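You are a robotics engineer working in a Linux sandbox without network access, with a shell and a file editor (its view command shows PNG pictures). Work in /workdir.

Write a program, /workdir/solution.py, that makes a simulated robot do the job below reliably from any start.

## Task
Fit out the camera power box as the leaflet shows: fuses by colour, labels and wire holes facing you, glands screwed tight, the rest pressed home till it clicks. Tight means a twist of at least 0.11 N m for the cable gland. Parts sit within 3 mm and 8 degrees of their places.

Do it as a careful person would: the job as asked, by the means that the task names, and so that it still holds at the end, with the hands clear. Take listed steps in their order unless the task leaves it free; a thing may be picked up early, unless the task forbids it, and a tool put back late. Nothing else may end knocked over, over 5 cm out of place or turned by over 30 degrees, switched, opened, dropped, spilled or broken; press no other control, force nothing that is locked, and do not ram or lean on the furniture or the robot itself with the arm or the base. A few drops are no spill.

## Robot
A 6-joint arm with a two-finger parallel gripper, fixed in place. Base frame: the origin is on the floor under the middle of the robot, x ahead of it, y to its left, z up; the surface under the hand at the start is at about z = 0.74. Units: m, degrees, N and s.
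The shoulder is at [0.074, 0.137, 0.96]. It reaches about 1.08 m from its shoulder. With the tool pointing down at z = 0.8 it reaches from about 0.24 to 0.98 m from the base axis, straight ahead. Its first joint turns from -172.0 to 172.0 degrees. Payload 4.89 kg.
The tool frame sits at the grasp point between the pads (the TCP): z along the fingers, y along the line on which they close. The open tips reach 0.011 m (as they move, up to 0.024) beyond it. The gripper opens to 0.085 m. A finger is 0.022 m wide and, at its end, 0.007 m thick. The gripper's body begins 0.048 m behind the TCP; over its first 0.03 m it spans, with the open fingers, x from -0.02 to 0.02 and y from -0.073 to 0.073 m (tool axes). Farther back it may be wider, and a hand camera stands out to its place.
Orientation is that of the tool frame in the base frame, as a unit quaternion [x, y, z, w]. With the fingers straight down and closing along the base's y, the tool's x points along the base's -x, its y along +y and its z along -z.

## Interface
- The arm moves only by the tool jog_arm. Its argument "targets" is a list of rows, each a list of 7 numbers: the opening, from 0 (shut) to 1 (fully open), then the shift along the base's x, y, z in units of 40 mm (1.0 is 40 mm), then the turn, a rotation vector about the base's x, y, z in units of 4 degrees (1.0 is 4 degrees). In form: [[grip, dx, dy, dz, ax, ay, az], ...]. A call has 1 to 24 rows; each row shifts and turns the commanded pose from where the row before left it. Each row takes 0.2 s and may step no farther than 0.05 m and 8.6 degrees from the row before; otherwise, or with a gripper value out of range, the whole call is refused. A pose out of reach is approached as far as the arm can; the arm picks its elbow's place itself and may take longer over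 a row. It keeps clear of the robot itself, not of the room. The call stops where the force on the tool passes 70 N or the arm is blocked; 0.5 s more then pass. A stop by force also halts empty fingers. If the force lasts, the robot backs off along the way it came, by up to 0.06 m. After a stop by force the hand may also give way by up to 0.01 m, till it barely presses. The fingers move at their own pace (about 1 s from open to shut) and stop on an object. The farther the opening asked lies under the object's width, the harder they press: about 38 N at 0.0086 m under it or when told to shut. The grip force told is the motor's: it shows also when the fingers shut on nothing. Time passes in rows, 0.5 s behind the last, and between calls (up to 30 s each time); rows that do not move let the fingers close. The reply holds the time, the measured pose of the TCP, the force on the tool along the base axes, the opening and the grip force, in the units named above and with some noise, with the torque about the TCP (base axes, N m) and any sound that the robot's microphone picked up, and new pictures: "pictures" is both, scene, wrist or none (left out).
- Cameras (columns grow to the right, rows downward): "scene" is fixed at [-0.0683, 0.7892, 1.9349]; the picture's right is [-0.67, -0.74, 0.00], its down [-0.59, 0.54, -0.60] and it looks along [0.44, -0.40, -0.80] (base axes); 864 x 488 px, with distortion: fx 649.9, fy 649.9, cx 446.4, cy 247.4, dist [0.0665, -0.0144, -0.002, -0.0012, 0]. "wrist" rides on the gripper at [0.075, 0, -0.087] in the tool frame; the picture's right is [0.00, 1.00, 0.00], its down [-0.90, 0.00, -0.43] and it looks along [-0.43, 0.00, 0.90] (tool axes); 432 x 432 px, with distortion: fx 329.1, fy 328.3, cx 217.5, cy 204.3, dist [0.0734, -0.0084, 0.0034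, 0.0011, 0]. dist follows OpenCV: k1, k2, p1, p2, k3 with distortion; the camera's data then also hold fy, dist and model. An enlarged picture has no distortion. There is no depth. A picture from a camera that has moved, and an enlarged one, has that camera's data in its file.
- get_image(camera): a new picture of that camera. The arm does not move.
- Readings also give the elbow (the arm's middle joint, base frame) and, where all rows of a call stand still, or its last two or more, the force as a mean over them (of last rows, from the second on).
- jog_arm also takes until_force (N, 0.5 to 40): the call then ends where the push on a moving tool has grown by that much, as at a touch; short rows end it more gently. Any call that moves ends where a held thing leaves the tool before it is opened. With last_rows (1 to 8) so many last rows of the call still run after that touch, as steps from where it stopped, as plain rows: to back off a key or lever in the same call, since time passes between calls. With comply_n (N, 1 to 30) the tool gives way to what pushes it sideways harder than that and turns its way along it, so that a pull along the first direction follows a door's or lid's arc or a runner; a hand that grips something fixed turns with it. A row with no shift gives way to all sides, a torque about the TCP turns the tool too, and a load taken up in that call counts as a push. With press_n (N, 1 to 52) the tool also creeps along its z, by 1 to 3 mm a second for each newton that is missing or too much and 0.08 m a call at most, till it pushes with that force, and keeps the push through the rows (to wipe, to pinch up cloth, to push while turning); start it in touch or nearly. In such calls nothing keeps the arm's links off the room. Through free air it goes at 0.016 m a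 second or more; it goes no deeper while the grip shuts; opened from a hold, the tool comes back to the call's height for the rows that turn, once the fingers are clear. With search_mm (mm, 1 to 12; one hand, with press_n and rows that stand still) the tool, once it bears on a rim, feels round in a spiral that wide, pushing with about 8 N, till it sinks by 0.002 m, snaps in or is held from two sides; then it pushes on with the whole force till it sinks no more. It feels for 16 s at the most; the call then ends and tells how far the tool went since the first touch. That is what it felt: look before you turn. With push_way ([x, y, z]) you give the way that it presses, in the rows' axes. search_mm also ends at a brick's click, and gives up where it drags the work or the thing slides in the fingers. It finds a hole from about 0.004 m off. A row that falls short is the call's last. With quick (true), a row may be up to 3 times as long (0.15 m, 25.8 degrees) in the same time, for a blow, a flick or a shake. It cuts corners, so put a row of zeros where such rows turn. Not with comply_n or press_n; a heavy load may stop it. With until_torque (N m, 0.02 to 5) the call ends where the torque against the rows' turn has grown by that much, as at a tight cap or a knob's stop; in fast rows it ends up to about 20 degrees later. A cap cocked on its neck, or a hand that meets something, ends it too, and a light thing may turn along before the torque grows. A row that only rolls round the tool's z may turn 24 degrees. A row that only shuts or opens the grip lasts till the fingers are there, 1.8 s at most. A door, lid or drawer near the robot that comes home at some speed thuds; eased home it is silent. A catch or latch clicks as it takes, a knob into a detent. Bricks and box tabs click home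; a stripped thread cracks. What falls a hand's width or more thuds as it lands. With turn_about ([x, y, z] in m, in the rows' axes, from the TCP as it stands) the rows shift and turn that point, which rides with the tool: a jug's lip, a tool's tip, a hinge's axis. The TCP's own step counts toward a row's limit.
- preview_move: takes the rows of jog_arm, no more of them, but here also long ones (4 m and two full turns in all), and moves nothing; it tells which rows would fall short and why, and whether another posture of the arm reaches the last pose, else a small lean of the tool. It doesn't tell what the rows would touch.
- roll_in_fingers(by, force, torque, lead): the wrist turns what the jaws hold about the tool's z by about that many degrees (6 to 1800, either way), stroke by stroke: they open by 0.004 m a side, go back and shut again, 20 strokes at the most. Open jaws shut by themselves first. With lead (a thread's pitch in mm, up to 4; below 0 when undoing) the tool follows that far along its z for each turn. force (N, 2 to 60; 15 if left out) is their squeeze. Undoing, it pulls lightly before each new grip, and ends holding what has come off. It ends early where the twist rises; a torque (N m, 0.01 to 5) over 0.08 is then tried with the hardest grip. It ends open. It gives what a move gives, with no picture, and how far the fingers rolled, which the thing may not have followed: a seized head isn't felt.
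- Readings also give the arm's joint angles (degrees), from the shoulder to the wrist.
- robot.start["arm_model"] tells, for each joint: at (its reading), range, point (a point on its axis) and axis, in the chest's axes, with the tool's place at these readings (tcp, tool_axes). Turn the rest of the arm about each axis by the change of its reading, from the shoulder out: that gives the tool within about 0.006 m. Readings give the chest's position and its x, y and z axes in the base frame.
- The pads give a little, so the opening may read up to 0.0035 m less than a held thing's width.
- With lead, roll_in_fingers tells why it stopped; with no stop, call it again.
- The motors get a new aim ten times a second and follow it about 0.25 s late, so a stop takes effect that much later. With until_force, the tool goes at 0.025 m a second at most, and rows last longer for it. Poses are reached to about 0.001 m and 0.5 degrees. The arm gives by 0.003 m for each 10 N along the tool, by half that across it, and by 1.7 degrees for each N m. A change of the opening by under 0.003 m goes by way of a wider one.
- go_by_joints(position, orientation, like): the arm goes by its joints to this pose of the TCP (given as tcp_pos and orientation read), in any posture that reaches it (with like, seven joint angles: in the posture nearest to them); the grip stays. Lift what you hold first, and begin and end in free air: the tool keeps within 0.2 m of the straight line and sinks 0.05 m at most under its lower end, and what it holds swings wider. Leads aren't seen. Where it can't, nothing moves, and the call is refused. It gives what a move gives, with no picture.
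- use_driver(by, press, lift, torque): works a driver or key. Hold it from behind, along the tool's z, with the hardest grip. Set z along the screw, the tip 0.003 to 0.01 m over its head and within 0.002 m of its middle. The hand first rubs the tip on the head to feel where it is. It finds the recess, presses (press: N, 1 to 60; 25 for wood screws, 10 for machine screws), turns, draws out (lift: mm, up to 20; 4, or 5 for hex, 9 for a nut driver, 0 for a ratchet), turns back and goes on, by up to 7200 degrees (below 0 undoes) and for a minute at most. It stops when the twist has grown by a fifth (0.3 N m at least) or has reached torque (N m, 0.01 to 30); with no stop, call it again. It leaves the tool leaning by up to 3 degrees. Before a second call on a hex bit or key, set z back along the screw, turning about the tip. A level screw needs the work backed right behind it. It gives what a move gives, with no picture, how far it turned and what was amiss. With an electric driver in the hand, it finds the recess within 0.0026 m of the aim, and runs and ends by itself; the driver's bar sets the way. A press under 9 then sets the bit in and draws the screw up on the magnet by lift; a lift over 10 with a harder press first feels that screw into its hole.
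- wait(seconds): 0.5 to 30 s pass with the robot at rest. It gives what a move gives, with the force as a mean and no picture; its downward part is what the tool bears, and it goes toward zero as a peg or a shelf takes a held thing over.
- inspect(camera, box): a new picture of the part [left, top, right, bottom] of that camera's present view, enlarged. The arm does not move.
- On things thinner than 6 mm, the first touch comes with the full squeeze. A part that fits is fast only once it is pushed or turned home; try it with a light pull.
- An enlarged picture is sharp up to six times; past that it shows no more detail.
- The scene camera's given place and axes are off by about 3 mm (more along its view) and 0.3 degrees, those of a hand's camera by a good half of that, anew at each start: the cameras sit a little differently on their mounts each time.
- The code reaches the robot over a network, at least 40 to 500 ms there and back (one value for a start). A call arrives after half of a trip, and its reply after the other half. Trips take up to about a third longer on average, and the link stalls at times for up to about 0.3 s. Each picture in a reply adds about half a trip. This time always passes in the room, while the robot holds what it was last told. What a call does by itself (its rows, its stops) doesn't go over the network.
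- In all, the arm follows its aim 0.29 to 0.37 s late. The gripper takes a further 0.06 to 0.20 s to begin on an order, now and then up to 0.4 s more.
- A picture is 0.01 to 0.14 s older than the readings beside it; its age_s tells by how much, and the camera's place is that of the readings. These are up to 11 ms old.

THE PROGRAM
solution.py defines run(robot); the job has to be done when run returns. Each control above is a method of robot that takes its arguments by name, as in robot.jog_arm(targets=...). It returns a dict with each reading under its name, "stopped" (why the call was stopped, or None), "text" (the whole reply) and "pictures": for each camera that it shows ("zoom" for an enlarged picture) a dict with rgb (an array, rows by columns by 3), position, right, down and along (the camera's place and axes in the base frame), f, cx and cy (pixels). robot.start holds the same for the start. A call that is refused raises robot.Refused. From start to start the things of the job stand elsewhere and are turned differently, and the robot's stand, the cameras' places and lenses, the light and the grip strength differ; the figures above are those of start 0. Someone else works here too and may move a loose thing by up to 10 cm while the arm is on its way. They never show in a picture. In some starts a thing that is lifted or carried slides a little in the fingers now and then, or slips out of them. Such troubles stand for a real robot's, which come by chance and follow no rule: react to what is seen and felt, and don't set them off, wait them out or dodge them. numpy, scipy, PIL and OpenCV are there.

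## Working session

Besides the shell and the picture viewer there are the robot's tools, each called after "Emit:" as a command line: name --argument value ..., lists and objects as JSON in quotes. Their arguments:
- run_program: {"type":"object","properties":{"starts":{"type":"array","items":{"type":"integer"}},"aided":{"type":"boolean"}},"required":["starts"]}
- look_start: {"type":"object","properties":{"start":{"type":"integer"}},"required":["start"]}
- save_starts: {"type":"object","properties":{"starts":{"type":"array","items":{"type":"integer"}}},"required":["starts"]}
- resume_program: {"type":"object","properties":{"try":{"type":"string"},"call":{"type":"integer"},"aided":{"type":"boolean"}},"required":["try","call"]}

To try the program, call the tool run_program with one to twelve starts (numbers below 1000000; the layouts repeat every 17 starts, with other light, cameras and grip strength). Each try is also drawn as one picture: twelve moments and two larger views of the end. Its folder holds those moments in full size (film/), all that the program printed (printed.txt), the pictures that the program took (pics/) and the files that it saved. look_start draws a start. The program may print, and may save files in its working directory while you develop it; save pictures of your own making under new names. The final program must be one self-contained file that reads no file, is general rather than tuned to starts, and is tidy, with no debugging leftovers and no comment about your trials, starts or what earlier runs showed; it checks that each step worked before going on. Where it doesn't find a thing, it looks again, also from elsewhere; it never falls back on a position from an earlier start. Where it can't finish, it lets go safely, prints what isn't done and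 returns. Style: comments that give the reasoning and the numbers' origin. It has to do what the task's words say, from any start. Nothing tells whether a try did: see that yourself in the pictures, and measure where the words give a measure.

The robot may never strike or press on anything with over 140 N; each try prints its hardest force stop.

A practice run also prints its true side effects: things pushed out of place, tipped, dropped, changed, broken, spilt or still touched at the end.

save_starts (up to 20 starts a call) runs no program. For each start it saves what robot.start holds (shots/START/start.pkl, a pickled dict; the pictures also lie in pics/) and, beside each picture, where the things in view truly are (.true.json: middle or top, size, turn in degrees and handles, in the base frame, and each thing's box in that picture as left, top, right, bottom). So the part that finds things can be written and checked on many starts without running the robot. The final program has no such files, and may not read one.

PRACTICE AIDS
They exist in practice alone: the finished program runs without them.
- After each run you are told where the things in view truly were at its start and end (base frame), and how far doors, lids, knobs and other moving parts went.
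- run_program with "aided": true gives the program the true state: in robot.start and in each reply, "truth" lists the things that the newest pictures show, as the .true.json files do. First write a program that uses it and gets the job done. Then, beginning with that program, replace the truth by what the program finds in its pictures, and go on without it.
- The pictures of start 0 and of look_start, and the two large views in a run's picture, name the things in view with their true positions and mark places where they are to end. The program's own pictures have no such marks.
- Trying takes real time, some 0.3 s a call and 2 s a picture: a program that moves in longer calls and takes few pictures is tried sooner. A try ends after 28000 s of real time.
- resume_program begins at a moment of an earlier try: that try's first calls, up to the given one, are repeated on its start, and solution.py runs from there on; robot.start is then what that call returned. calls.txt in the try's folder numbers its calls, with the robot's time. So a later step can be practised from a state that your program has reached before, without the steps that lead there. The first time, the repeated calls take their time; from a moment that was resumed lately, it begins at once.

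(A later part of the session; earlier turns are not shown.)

```bash
cd /workdir; cp solution.py dev/solution_run024.py; sed -n 1560,2132p solution.py
```

```text
Move = namedtuple('Move', 'cost grip target final')      # the cost is that of all moves to come
NO_MOVE = Move(np.inf, NO_GRIP, None, False)


class Planner:
    """Chooses how to grip a part, and where to set it down first if no grip fits both ends."""

    def __init__(self, arm, bench):
        self.arm, self.bench = arm, bench
        self.shunned = []        # poses of the tool at which something went wrong

    def site(self, part, frame, lean):
        """The slab that the part rests on is left out; the fingers may skim that."""
        lowest = apply(frame, part.kind.shape.corners)[:, 2].min()
        on_mat = lowest > self.bench.mat[2, 3] - 2.5 * MM
        return Site(frame, self.bench.obstacles(part)[2 if on_mat else 1:], lean)

    def trouble(self, tools, hand, obstacles, least=SKIM):
        """A cost for each pose of the tool: infinite if out of reach or in collision."""
        cost = np.full(len(tools), np.inf)
        able = self.arm.reaches(tools, 1) & self.arm.reaches(shifted(tools, 0.09 * Z), 1)
        tools = tools[able]
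        gap = clearance(self.arm.bodies(tools, hand), obstacles, 3 * MM)
        cost[able] = (np.where(gap > least, (3 - gap / MM) ** 2 / 3, np.inf)
                      + 0.1 * abs(self.arm.stance(tools)[:, 5]))
        for tool in self.shunned:
            cost[able] += 3 * ((np.linalg.norm((tools - tool)[:, :3, 3], axis=1) < 8 * MM)
                               & (np.linalg.norm((tools - tool)[:, :3, :3], axis=(1, 2)) < 0.35))
        return cost

    def best_grip(self, kind, *sites, limit=np.inf):
        """The cheapest grip that suits all the sites; the costly checks are made last."""
        holds, widths, cost = ways_to_hold(kind)
        floors = [apply(site.frame, kind.shape.corners)[:, 2].min() + SKIM for site in sites]
        for site, floor in zip(sites, floors):
            x, y, z, height = (site.frame[2] @ holds).T
            lowest = height + tip(widths) * z - PAD * abs(x) - (widths / 2 + 8 * MM) * abs(y)
            cost = cost + np.where((z < -0.3) & (lowest > floor),
                                   (np.degrees(np.arccos(np.clip(-z, -1, 1))) / site.lean) ** 2, np.inf)
        order, best = cost.argsort(), NO_GRIP
        for first in range(0, len(order), 200):
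            batch = order[first:first + 200]
            if cost[batch[0]] >= min(best.cost, limit):
                break
            for width in np.unique(widths[batch]):
                chosen = batch[widths[batch] == width]
                for site, floor in zip(sites, floors):
                    chosen = chosen[bottom_of(placed(site.frame @ holds[chosen], HAND_BODY)) > floor]
                    if site.obstacles is not None:
                        cost[chosen] += self.trouble(site.frame @ holds[chosen], jaws(kind, width),
                                                     site.obstacles)
                    chosen = chosen[cost[chosen] < min(best.cost, limit)]
                if len(chosen):
                    k = chosen[cost[chosen].argmin()]
                    best = Grip(cost[k], holds[k], width)
        return best

    @staticmethod
    def rest(kind, up):
        """The part on an empty table with that direction of it pointing up."""
        frame = pose(axes=righting(up)) @ pose(-kind.shape.middle)
        return Site(shifted(frame, -Z * apply(frame, kind.shape.corners)[:, 2].min()), None, 30)

    def rests(self, part):
        """The part on each face that will bear it; the best first."""
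        kind = part.kind
        ups = [Z] if kind.large else [Z, X, -X, Y, -Y]
        if kind is BATTERY and part.frame[2, 2] < 0.7:      # too long to be rolled between the pads
            ups = [Z, X, -X]
        if kind in FUSES.values():      # it lies safest flat, but from its head can only be put on end
            ups = [Y, -Y] if part.frame[2, 2] > -0.7 else [X, -X]
        return [self.rest(kind, up) for up in ups]

    def plan(self, part, seat=None):
        """The next move toward the seat, or with no seat just out of the way."""
        kind, here = part.kind, self.site(part, part.frame, 30)
        # A gland is rolled about the tool's axis, so it must be held straight.
        seats = [] if seat is None else [
            self.site(part, seat @ pose(axes=turn(Z, a)), 3 if kind is GLAND else 12)
            for a in range(0, 360, 360 // min(kind.folds, 4))]

        def to_seat(site):
            best = NO_MOVE
            for end in seats:
                grip = self.best_grip(kind, site, end, limit=best.cost)
                best = best if grip is NO_GRIP else Move(grip.cost, grip, end.frame, True)
            return best

        direct = to_seat(here)
        if direct.cost < 10:        # no two grips together are cheaper
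            return direct
        rests, detours = self.rests(part), []
        onward = [to_seat(rest).grip for rest in rests]
        for rest, last in zip(rests, onward):
            first = self.best_grip(kind, rest, here, limit=direct.cost)
            detours.append((first.cost + (last.cost if seats else 0) + 1, rest, first, last))
            if seats and rest is not rests[0] and first is not NO_GRIP:
                second = self.best_grip(kind, rest, rests[0])
                detours.append((first.cost + second.cost + onward[0].cost + 2, rest, first, second))
        for cost, rest, first, second in sorted(detours, key=lambda detour: detour[0]):
            spot = self.free_spot(part, rest, first, second) if cost < direct.cost else None
            if spot is not None:
                return Move(cost, first, spot, False)
        return direct

    def free_spot(self, part, rest, *grips):
        """The nearest clear, level place where the part can rest with room for the grips."""
        bench, mat, kind = self.bench, self.bench.mat, part.kind
        margin = kind.shape.radius / MM + 12
        spots = level_grid(mat, np.arange(-190, 211, 20), around(540, 20), 0).reshape(-1, 3)
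        spots[:, 2] = bench.ground(spots)
        spots = spots[within(TABLE, mat, spots, margin + 30) & ~within(BOX, bench.box, spots)
                      & (within(MAT, mat, spots, margin - 8) | ~within(MAT, mat, spots, -margin))]
        obstacles = np.vstack([bench.obstacles(part)[2:], bench.cloths])
        room = placed(pose(spots), cuboids(span(0, 0, 2 * margin, 2 * margin, 1, 60)))
        spots = spots[clearance(room, obstacles) > 0]
        spots = spots[(np.linalg.norm(spots - part.middle, axis=1)
                       + np.linalg.norm(spots - bench.box[:3, 3], axis=1)).argsort()]
        yaws = np.array([turn(Z, yaw) for yaw in range(0, 360, 30)])
        for first in range(0, len(spots), 30):
            frames = (pose(spots[first:first + 30, None], yaws) @ rest.frame).reshape(-1, 4, 4)
            on_table = ~within(MAT, mat, frames[:, :3, 3])
            cost = np.linspace(0, 0.3, len(frames))
            for grip in grips:
                if grip is not NO_GRIP:
                    tools, hand = frames @ grip.hold, jaws(kind, grip.width)
                    cost += self.trouble(tools, hand, obstacles)
                    cost[on_table] += self.trouble(tools[on_table], hand, bench.obstacles()[1:2])
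            if cost.min() < 1.5:
                return frames[cost.argmin()]
        return None

    def refuge(self, part, origin, grip):
        """Where to put a held part down as it lay, with room for a better grip if that can be had."""
        rest = self.rest(part.kind, origin[2, :3])
        better = min((self.best_grip(part.kind, rest, other) for other in self.rests(part)),
                     key=lambda other: other.cost)
        for second in (better, NO_GRIP):
            spot = self.free_spot(part, rest, grip, second)
            if spot is not None:
                return spot
        return origin

    def blockers(self, part):
        """The loose parts that alone keep the fingers from this one."""
        here = self.site(part, part.frame, 30)
        if self.best_grip(part.kind, here) is not NO_GRIP:
            return []
        slabs = len(self.bench.obstacles(part)) - len(here.obstacles)
        return [other for other in self.bench.loose()
                if 0 < np.linalg.norm(other.middle - part.middle) < 0.05 + other.kind.shape.radius
                and self.best_grip(part.kind, here._replace(
                    obstacles=self.bench.obstacles(part, other)[slabs:])) is not NO_GRIP]

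    def pinch(self, part):
        """A grip that will just lift a part out of a tight spot.

        The fingers open 2 mm less than usual, and may use up the 1.5 mm by which
        their cuboids overstate them.
        """
        tools, widths, cost = ways_to_pinch(part)
        obstacles = self.bench.obstacles(part)
        for width in np.unique(widths):
            hand = fingers(width - 2 * MM + play(part.kind), width)
            cost[widths == width] += self.trouble(tools[widths == width], hand, obstacles, -1.5 * MM)
        if cost.min(initial=np.inf) == np.inf:
            return NO_GRIP
        return Grip(cost.min(), inverse(part.frame) @ tools[cost.argmin()], widths[cost.argmin()] - 2 * MM)

    def shove(self, part):
        """A push with the flat of a finger that leaves the part where it can be gripped.

        Gives the opening, the tool's first pose and the way that it goes.
        """
        kind, middle, options = part.kind, part.middle, []
        obstacles = self.site(part, part.frame, 30).obstacles
        yaw, tilt, flip, aside, length = np.hsplit(grid(
            np.arange(0, 360, 7.5), (0, -24, 24, -40, 40, -46, 46, -51, 51), (90, -90),
            around(6 * MM, 6 * MM), (18 * MM, 32 * MM)), 5)
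        turns = [Rotation.from_rotvec(v, degrees=True).as_matrix() for v in (yaw * Z, tilt * X, flip * Z)]
        axes, ways = turns[0] @ turns[1] @ turns[2] @ DOWN, turns[0][..., 0]
        pushes, shares = ways * length, (0.25, 0.5, 0.75, 1)
        rear = ((part.corners - middle) @ ways.T).min(0)[:, None] - 2.5 * MM
        # The part may brush past things, but should not be driven into them.
        jam = np.min([clearance(placed(shifted(part.frame, share * pushes + MM * Z), kind.shape.boxes),
                                obstacles, 0.0) for share in shares], 0)
        base = ((tilt / 30) ** 2 + 0.1 * abs(aside) / MM).ravel() - 2 * jam / MM
        base[(jam < -2.5 * MM) | ~within(TABLE, self.bench.mat, middle + pushes, 25)] = np.inf
        for opening, flat in ((0, 7.5 * MM), (0.05, -0.025), (OPEN, -OPEN / 2)):
            hand = fingers(opening)
            tips = middle + ways * (rear - flat) + cross(Z, ways) * aside
            tips[:, 2] = part.corners[:, 2].min() + 1 * MM + PAD * abs(axes[:, 2, 0])
            tools = pose(tips - tip(opening) * axes[..., 2], axes)
            cost = base + self.trouble(tools, hand, np.vstack([obstacles, part.boxes]))
            cost += np.max([self.trouble(shifted(tools, share * pushes), hand, obstacles)
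                            for share in shares], 0)
            options += [(cost[k], opening, tools[k], k) for k in np.flatnonzero(cost < np.inf)]
        options.sort(key=lambda option: option[0])
        level = min(part.frame[:3, :3].T, key=lambda axis: abs(axis[2]))
        for _, opening, tool, k in options[:40]:
            # Pushed by a flat, the part squares up to it.
            square = (yaw[k, 0] - np.degrees(np.arctan2(level[1], level[0])) + 45) % 90 - 45
            end = shifted(turned_about(middle, turn(Z, square)) @ part.frame, pushes[k] - 4 * MM * ways[k])
            if self.best_grip(kind, self.site(part, end, 30)) is not NO_GRIP:
                return opening, tool, pushes[k]
        if not options:
            raise Setback(f'the fingers cannot get at the {kind.name}')
        return *options[0][1:3], pushes[options[0][3]]


# ------------------------------------------------------------- handling parts

class Handler:
    """Picks parts up, carries them and sets them down, checking each by eye."""

    def __init__(self, robot):
        self.pilot = Pilot(robot)
        self.scout = Scout(self.pilot)
        self.bench = self.scout.bench
        self.planner = Planner(self.pilot.arm, self.bench)
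        self.held = None         # the gripped part's pose in the tool's frame
        self.origin = None       # the pose that it was picked from

    def look_at(self, part):
        return self.scout.look(part.middle, part.kind.shape.radius + 8 * MM, part)

    def recheck(self, part, views):
        """Takes one more picture of a lying part and corrects its pose by all so far."""
        views.append(self.look_at(part))
        # If the pictures disagree, the part has been nudged and only the last one counts.
        for reaches, trust in (((2, 1.5, 1, 0.6), 1), ((4, 3, 2, 1.5, 1, 0.6), 4)):
            frame = refine(part.kind.shape, part.frame, views, reaches,
                           belief(part.frame, (trust, trust, 0.3), np.multiply((0.7, 0.7, 4), trust)))
            edges, paint = agreement(part.kind, frame, views[-1:])
            if edges > 0.6:
                break
            del views[:-1]
        # Glare or the hand's shadow can hide the paint, but an empty holder has edges too.
        if edges < 0.7 - 0.2 * ramp(paint, 0.4, 0.6):
            raise Setback(f'the {part.kind.name} is not where it was')
        part.frame = frame

    def pick(self, part, grip, slack=2 * MM):
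        """Grips and lifts the part; the width felt may differ from the planned one by the slack."""
        pilot, name, views = self.pilot, part.kind.name, []
        pilot.opening = grip.width + play(part.kind)
        tool = part.frame @ grip.hold
        way = free_way(tool)
        self.planner.shunned.append(tool)          # till the grip has proved good
        pilot.travel(pilot.above(tool, way))
        self.recheck(part, views)
        hover = part.corners[:, 2].max() + 3 * MM - bottom_of(placed(tool, fingers(grip.width)[:2]))
        for height in (hover, 0):
            tool = shifted(part.frame @ grip.hold, way * height / way[2])
            if not pilot.feel(tool):
                pilot.settle(tool)
            elif np.linalg.norm((tool - pilot.tool)[:3, 3]) > 2 * MM:
                raise Setback(f'the fingers met something on their way to the {name}')
            self.recheck(part, views)
        pilot.grip(grip.width - 11 * MM)           # the full squeeze comes 8.6 mm under the width
        # A finger that meets the tips of a fuse's blades may ride over them to its body.
        short = grip.width - pilot.width
        ridden = BLADE * MM * abs(grip.hold[2, 1]) * (short > 3 * MM)
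        if abs(short - ridden) > slack:
            raise Setback(f'the fingers did not close squarely on the {name}')
        # Closing centres the part and squares it to the pads; the rest of its pose stays.
        self.origin, self.held = part.frame, inverse(shifted(grip.hold, Z * ridden / 2))
        off = apply(inverse(pilot.tool), part.middle) - apply(self.held, part.kind.shape.middle)
        self.held = shifted(self.held, off * [1, 0, 1])
        self.check_hold(part, grounded=True)
        self.lift(part)
        self.planner.shunned.pop()

    def lift(self, part):
        """Weighs the part just clear of a holder's depth, lest the mat or the box come up with it."""
        pilot, start = self.pilot, self.pilot.tool
        pilot.follow([shifted(start, free_way(start) * step * MM) for step in (2, 5, 9)])
        if -pilot.force[2] > 3 + 5.3 * (part.kind is BATTERY):     # the others weigh under 0.5 N
            pilot.feel(start, 2 - pilot.force[2], 2 * MM)
            self.let_go(part)
            raise Setback(f'the {part.kind.name} does not come free')
        pilot.rise(())

    def check_hold(self, part, grounded=False):
        """Looks how the part sits in the fingers now; gives how far it has slid."""
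        pilot, kind = self.pilot, part.kind
        part.frame = pilot.tool @ self.held
        if not pilot.holding:
            raise Setback(f'the {kind.name} has slipped out of the fingers')
        view = self.look_at(part)
        part.frame = pilot.tool @ self.held
        # The pads mirror the part, so its edges beside them are left out.
        view.blockers = np.vstack([view.blockers, placed(self.bench.box, CASE), placed(
            pilot.tool, fingers(pilot.width, max(pilot.width - 3 * MM, 0.7 * pilot.width))[:2])])
        edges, frame = follow_slide(kind, part.frame, view, pilot.tool[:3, 1], grounded)
        if edges < 0.45:
            raise Setback(f'the {kind.name} has shifted too far in the fingers')
        before, part.frame, self.held = part.middle, frame, inverse(pilot.tool) @ frame
        pilot.load = placed(self.held, kind.shape.boxes)
        return np.linalg.norm(part.middle - before)

    def bring(self, part, frame, *heights, slide=np.inf):
        """Carries the part over a pose and lowers it by stages, each making up for the last one's error."""
        pilot = self.pilot
        if pilot.holding:
            pilot.travel(pilot.above(frame @ inverse(self.held)))
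        for height in (*heights, None):
            if self.check_hold(part) > slide:
                raise Setback(f'the {part.kind.name} has slid and needs a new grip')
            if height and pilot.feel(shifted(frame, height * Z) @ inverse(self.held)):
                raise Setback(f'the {part.kind.name} met something on its way down')

    def let_go(self, part):
        pilot = self.pilot
        part.frame = pilot.tool @ self.held
        pilot.grip(pilot.width + play(part.kind))
        self.held, pilot.load = None, cuboids()

    def set_down(self, part, frame):
        self.bring(part, frame, 5 * MM)
        self.pilot.press(shifted(frame, -2 * MM * Z) @ inverse(self.held), 2)
        self.let_go(part)
        self.pilot.rise()

    def dislodge(self, part, pinch):
        """Gets a part out of a spot where no proper grip fits, by a pinch or else a shove."""
        grip = self.planner.pinch(part) if pinch else NO_GRIP
        if grip is NO_GRIP:
            self.shove(part)
        else:
            self.pick(part, grip, 6 * MM)
            self.free_hand(part)

    def shove(self, part):
        pilot = self.pilot
        pilot.opening, tool, push = self.planner.shove(part)
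        self.planner.shunned.append(tool)          # a second shove should be another one
        pilot.travel(pilot.above(tool))
        for height in (part.corners[:, 2].max() - part.corners[:, 2].min() + 5 * MM, 0):
            if pilot.feel(shifted(tool, height * Z)):
                raise Setback(f'the finger met something beside the {part.kind.name}')
            pilot.settle(shifted(tool, height * Z))
        pilot.feel(shifted(tool, push), 8, 3 * MM)
        part.frame = shifted(part.frame, (pilot.tool - tool)[:3, 3] - 3 * MM * unit(push))
        pilot.follow([shifted(pilot.tool, -2 * MM * unit(push))])
        pilot.rise()

    def free_hand(self, part):
        """Sets down what is held, by feel and on a clear spot, and draws the hand back."""
        pilot = self.pilot
        if self.held is not None and pilot.holding:
            pilot.rise()
            grip = Grip(0, inverse(self.held), pilot.width)
            tool = self.planner.refuge(part, self.origin, grip) @ grip.hold
            self.planner.shunned.append(tool)
            with suppress(Setback):
                pilot.travel(pilot.above(tool))
            tool = shifted(pilot.tool, (tool - pilot.tool)[2, 3] * Z)
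            if pilot.holding:
                pilot.feel(shifted(tool, 20 * MM * Z), 3)      # from a touch it springs back 10 mm
                pilot.press(shifted(tool, -5 * MM * Z), 2)
        if self.held is not None:
            self.let_go(part)
        elif pilot.holding:
            pilot.grip(pilot.width + play(part.kind))
        pilot.rise()


# -------------------------------------------------------------------- the job

TWIST = 0.17      # N m: the 0.11 asked for, and three times the noise of the wrist's reading

# A part, its seat in the box, how deep it goes in (mm) and the push that takes it home (N).
Step = namedtuple('Step', 'kind seat depth push')


def leaflet(fuse_kinds):
    """The steps in their order. Each push is a third more than the force at which the catch gives."""
    # The fuses go in from the left, so that the leaning hand is over empty sockets.
    return ([Step(GLAND, (BOSS_X, y, 15), 6.5, 5) for y in BOSS_YS]
            + [Step(kind, (FUSE_X, y, 14.7), 6.5, 16) for kind, y in zip(fuse_kinds, COLUMNS)][::-1]
            + [Step(COVER, (FUSE_X, COLUMNS[2], BOARD_TOP), 4, 16)]
            + [Step(TERMINAL, (TERMINAL_X, y, 10.5), 6.8, 8) for y in COLUMNS[::-1]]
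            + [Step(RELAY, (MODULE_X, y, 10.2), 6.8, 19) for y in RELAY_YS[::-1]]
            + [Step(SURGE, (MODULE_X, SURGE_Y, 10.2), 6.8, 19), Step(BATTERY, (*TRAY, 6), 18.4, 16),
               Step(RED_CAP, (POST, 0, 52), 7.5, 12), Step(GREY_CAP, (-POST, 0, 52), 7.5, 12)])


class Fitter(Handler):
    """Takes the leaflet's steps."""

    def seat_of(self, step):
        """The caps' seats are given in the battery's frame, which has 1 mm of play in its tray."""
        base = self.bench.box
        if step.kind in (RED_CAP, GREY_CAP):
            base = next(part.frame for part in self.bench.parts if part.kind is BATTERY and part.seated)
        return base @ pose(np.array(step.seat) * MM)

    def choose(self, step):
        """The part that is easiest to fit and its next move; failing that, one that is in its way."""
        seat, parts = self.seat_of(step), self.bench.loose(step.kind)
        # One that has fallen into the box goes first, before others hem it in.
        parts = [part for part in parts if within(BOX, self.bench.box, part.middle)] or parts
        plans = [(part, self.planner.plan(part, seat)) for part in parts]
        if all(move is NO_MOVE for _, move in plans):
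            plans += [(other, self.planner.plan(other))
                      for part, _ in plans for other in self.planner.blockers(part)]
        return min(plans, key=lambda plan: plan[1].cost)

    def take(self, step):
        """Works at one step till its part is home; False if it cannot be done."""
        for attempt in range(16):
            for again in (1, 2, 3):
                if not self.bench.loose(step.kind):
                    self.scout.survey(again)
            if not self.bench.loose(step.kind):
                return False
            part, move = self.choose(step)
            nudged = within(BOX, self.bench.box, part.middle, -15)      # the box stands loose
            try:
                if move is NO_MOVE:
                    self.dislodge(part, pinch=attempt % 3 < 2)
                else:
                    self.pick(part, move.grip)
                    if move.final:
                        self.fit(part, move.target, step)
                        return True
                    self.set_down(part, move.target)
            except Setback as setback:
                print(f'Looking again for the {part.kind.name}: {setback}.')
                self.free_hand(part)
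                nudged = True
            if nudged:
                with suppress(Setback):
                    self.scout.track_box(self.seat_of(step)[:3, 3])
            self.scout.find_again(part)
        return False

    def fit(self, part, seat, step):
        pilot, kind = self.pilot, part.kind
        self.enter(part, seat, step)
        self.let_go(part)
        home = self.screw(seat) if kind is GLAND else pilot.clicked
        pilot.rise()
        # A weak grip slides before the catch gives; the fingertips then finish the push.
        for force in (25, 40, None):
            proud = self.inspect(part, step)
            if kind is GLAND:
                if not home or (proud or 0) > 2.5 * MM:
                    raise Setback('the gland did not screw down')
                break
            if home:
                break
            if proud is None:
                raise Setback(f'the {kind.name} does not stand in its place')
            if proud < 1.2 * MM and (kind is BATTERY or force is None):
                break
            if force is None:
                raise Setback(f'the {kind.name} will not go home')
            self.press_home(part, force)
            home = pilot.clicked
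        part.seated = True

    def enter(self, part, seat, step):
        """Sets the held part into its mouth lightly, feeling round if it lands on the rim, then presses."""
        pilot, kind, depth = self.pilot, part.kind, step.depth * MM

        def entered():
            off = (pilot.tool @ self.held - seat)[:3, 3]
            return pilot.clicked or (off[2] < depth - 0.9 * MM and np.hypot(*off[:2]) < 2.5 * MM)

        for search in (2, 4):
            # After a slide, a small part's depth in the picture is less sure than its mouth is wide.
            self.bring(part, seat, max(depth + 15 * MM, 30 * MM * (kind is COVER)), depth + 4 * MM,
                       slide=np.inf if kind.large else 1.5 * MM)
            tool, pilot.sounds = seat @ inverse(self.held), ''
            pilot.settle(shifted(tool, (depth + 3 * MM) * Z), [1, 1, 0.3])
            pilot.press(tool, 3)
            if not entered():
                pilot.jog([pilot.row()] * 4, press_n=min(step.push, 8), search_mm=search, push_way=[0, 0, -1])
            if entered():
                if not pilot.clicked and kind is not GLAND:
                    pilot.press(shifted(pilot.tool, (tool - pilot.tool)[2, 3] * Z), step.push)
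                pilot.relax()
                # A fuse that has missed its slot would topple between the sockets.
                if pilot.clicked or kind not in FUSES.values():
                    return
            pilot.rise()
        raise Setback(f'the {kind.name} does not go into its place')

    def screw(self, seat):
        """Centres the open fingers on the gland and screws it in (M16: three turns of 1.5 mm)."""
        pilot = self.pilot
        pilot.grip(32 * MM)
        tool = pose([*seat[:2, 3], pilot.tool[2, 3]], turn(Z, pilot.heading()) @ DOWN)
        pilot.follow([tool])
        pilot.settle(tool)
        for _ in range(3):
            stop = pilot.call('roll_in_fingers', by=1440, lead=1.5, torque=TWIST)['stopped'] or ''
            pilot.opening = pilot.width
            if 'torque asked' in stop:
                return True
        return False

    def inspect(self, part, step):
        """How far the part stands proud of its seat, by two pictures; None if it is not there."""
        kind = part.kind
        part.frame = pose(self.seat_of(step)[:3, 3], righting(part.frame[:3, 2]) @ part.frame[:3, :3])
        views = [self.look_at(part)]
        self.scout.track_box(part.middle)
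        views.append(self.look_at(part))
        for view in views:
            view.blockers = np.vstack([view.blockers, placed(self.bench.box, CASE)])
        seat = self.seat_of(step)
        starts = [shifted(seat, height * MM * Z) for height in np.arange(0, min(step.depth, 7), 3)]
        frames = [refine(kind.shape, start, views, (2, 1.5, 1, 0.6), belief(start, (1, 1, 2), (1, 1, 2)))
                  for start in starts]
        frame = max(frames, key=lambda frame: merit_of(kind, frame, views))
        edges, paint = agreement(kind, frame, views)
        off = frame[:3, 3] - seat[:3, 3]
        if edges < 0.55 or paint < 0.3 or np.hypot(*off[:2]) > 3 * MM or kind.apart(frame, seat) > 8:
            part.frame = seat
            return None
        part.frame = frame
        return off[2]

    def press_home(self, part, force):
        """Presses on the part's top with the shut fingertips."""
        pilot = self.pilot
        pilot.grip(0)
        top = np.r_[part.middle[:2], part.corners[:, 2].max()]
        tool = pose(top + tip(0) * Z, DOWN)
        pilot.travel(pilot.above(shifted(tool, 8 * MM * Z)))
        if not pilot.feel(shifted(tool, 3 * MM * Z)):
            pilot.settle(shifted(tool, 3 * MM * Z))
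            pilot.press(shifted(tool, -6 * MM * Z), force)
        pilot.rise()

    def mend(self):
        """Where a catch has let go, presses on the three nearest fitted parts till one clicks."""
        pilot, parts = self.pilot, [part for part in self.bench.parts if part.seated]
        # Glands and battery have no catch, and the cover shields the fuses.
        safe = [GLAND, BATTERY] + list(FUSES.values()) * any(part.kind is COVER for part in parts)
        parts = [part for part in parts if part.kind not in safe]
        pops, pilot.pops = pilot.pops, []
        for place in pops:
            pilot.sounds, spot = '', placed(pose([place]), cuboids(span(0, 0, 1, 1, 0, 1)))
            for part in sorted(parts, key=lambda part: clearance(spot, part.boxes, 1.0)[0])[:3]:
                if not pilot.clicked:
                    with suppress(Setback):
                        self.press_home(part, 25)
            if not pilot.clicked:
                print('A catch was heard to let go; the parts near it are pressed again, but none clicked.')
            self.scout.track_box(place)


def run(robot):
    try:
        fitter = Fitter(robot)
    except Setback as setback:
        print(f'Nothing is fitted: {setback}.')
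        return
    steps = leaflet(fitter.scout.fuse_kinds)
    with suppress(Setback):
        for again in (0, 1):       # the hand cannot keep clear of a part that is not on record
            if any(map(fitter.scout.missing, fitter.scout.stock)):
                fitter.scout.survey(again)
        while steps and fitter.take(steps[0]):
            steps.pop(0)
            fitter.mend()
    fitter.pilot.opening = OPEN
    fitter.pilot.rise()
    print('Not fitted: ' + ', '.join(step.kind.name for step in steps) if steps else 'The box is fitted out.')
```

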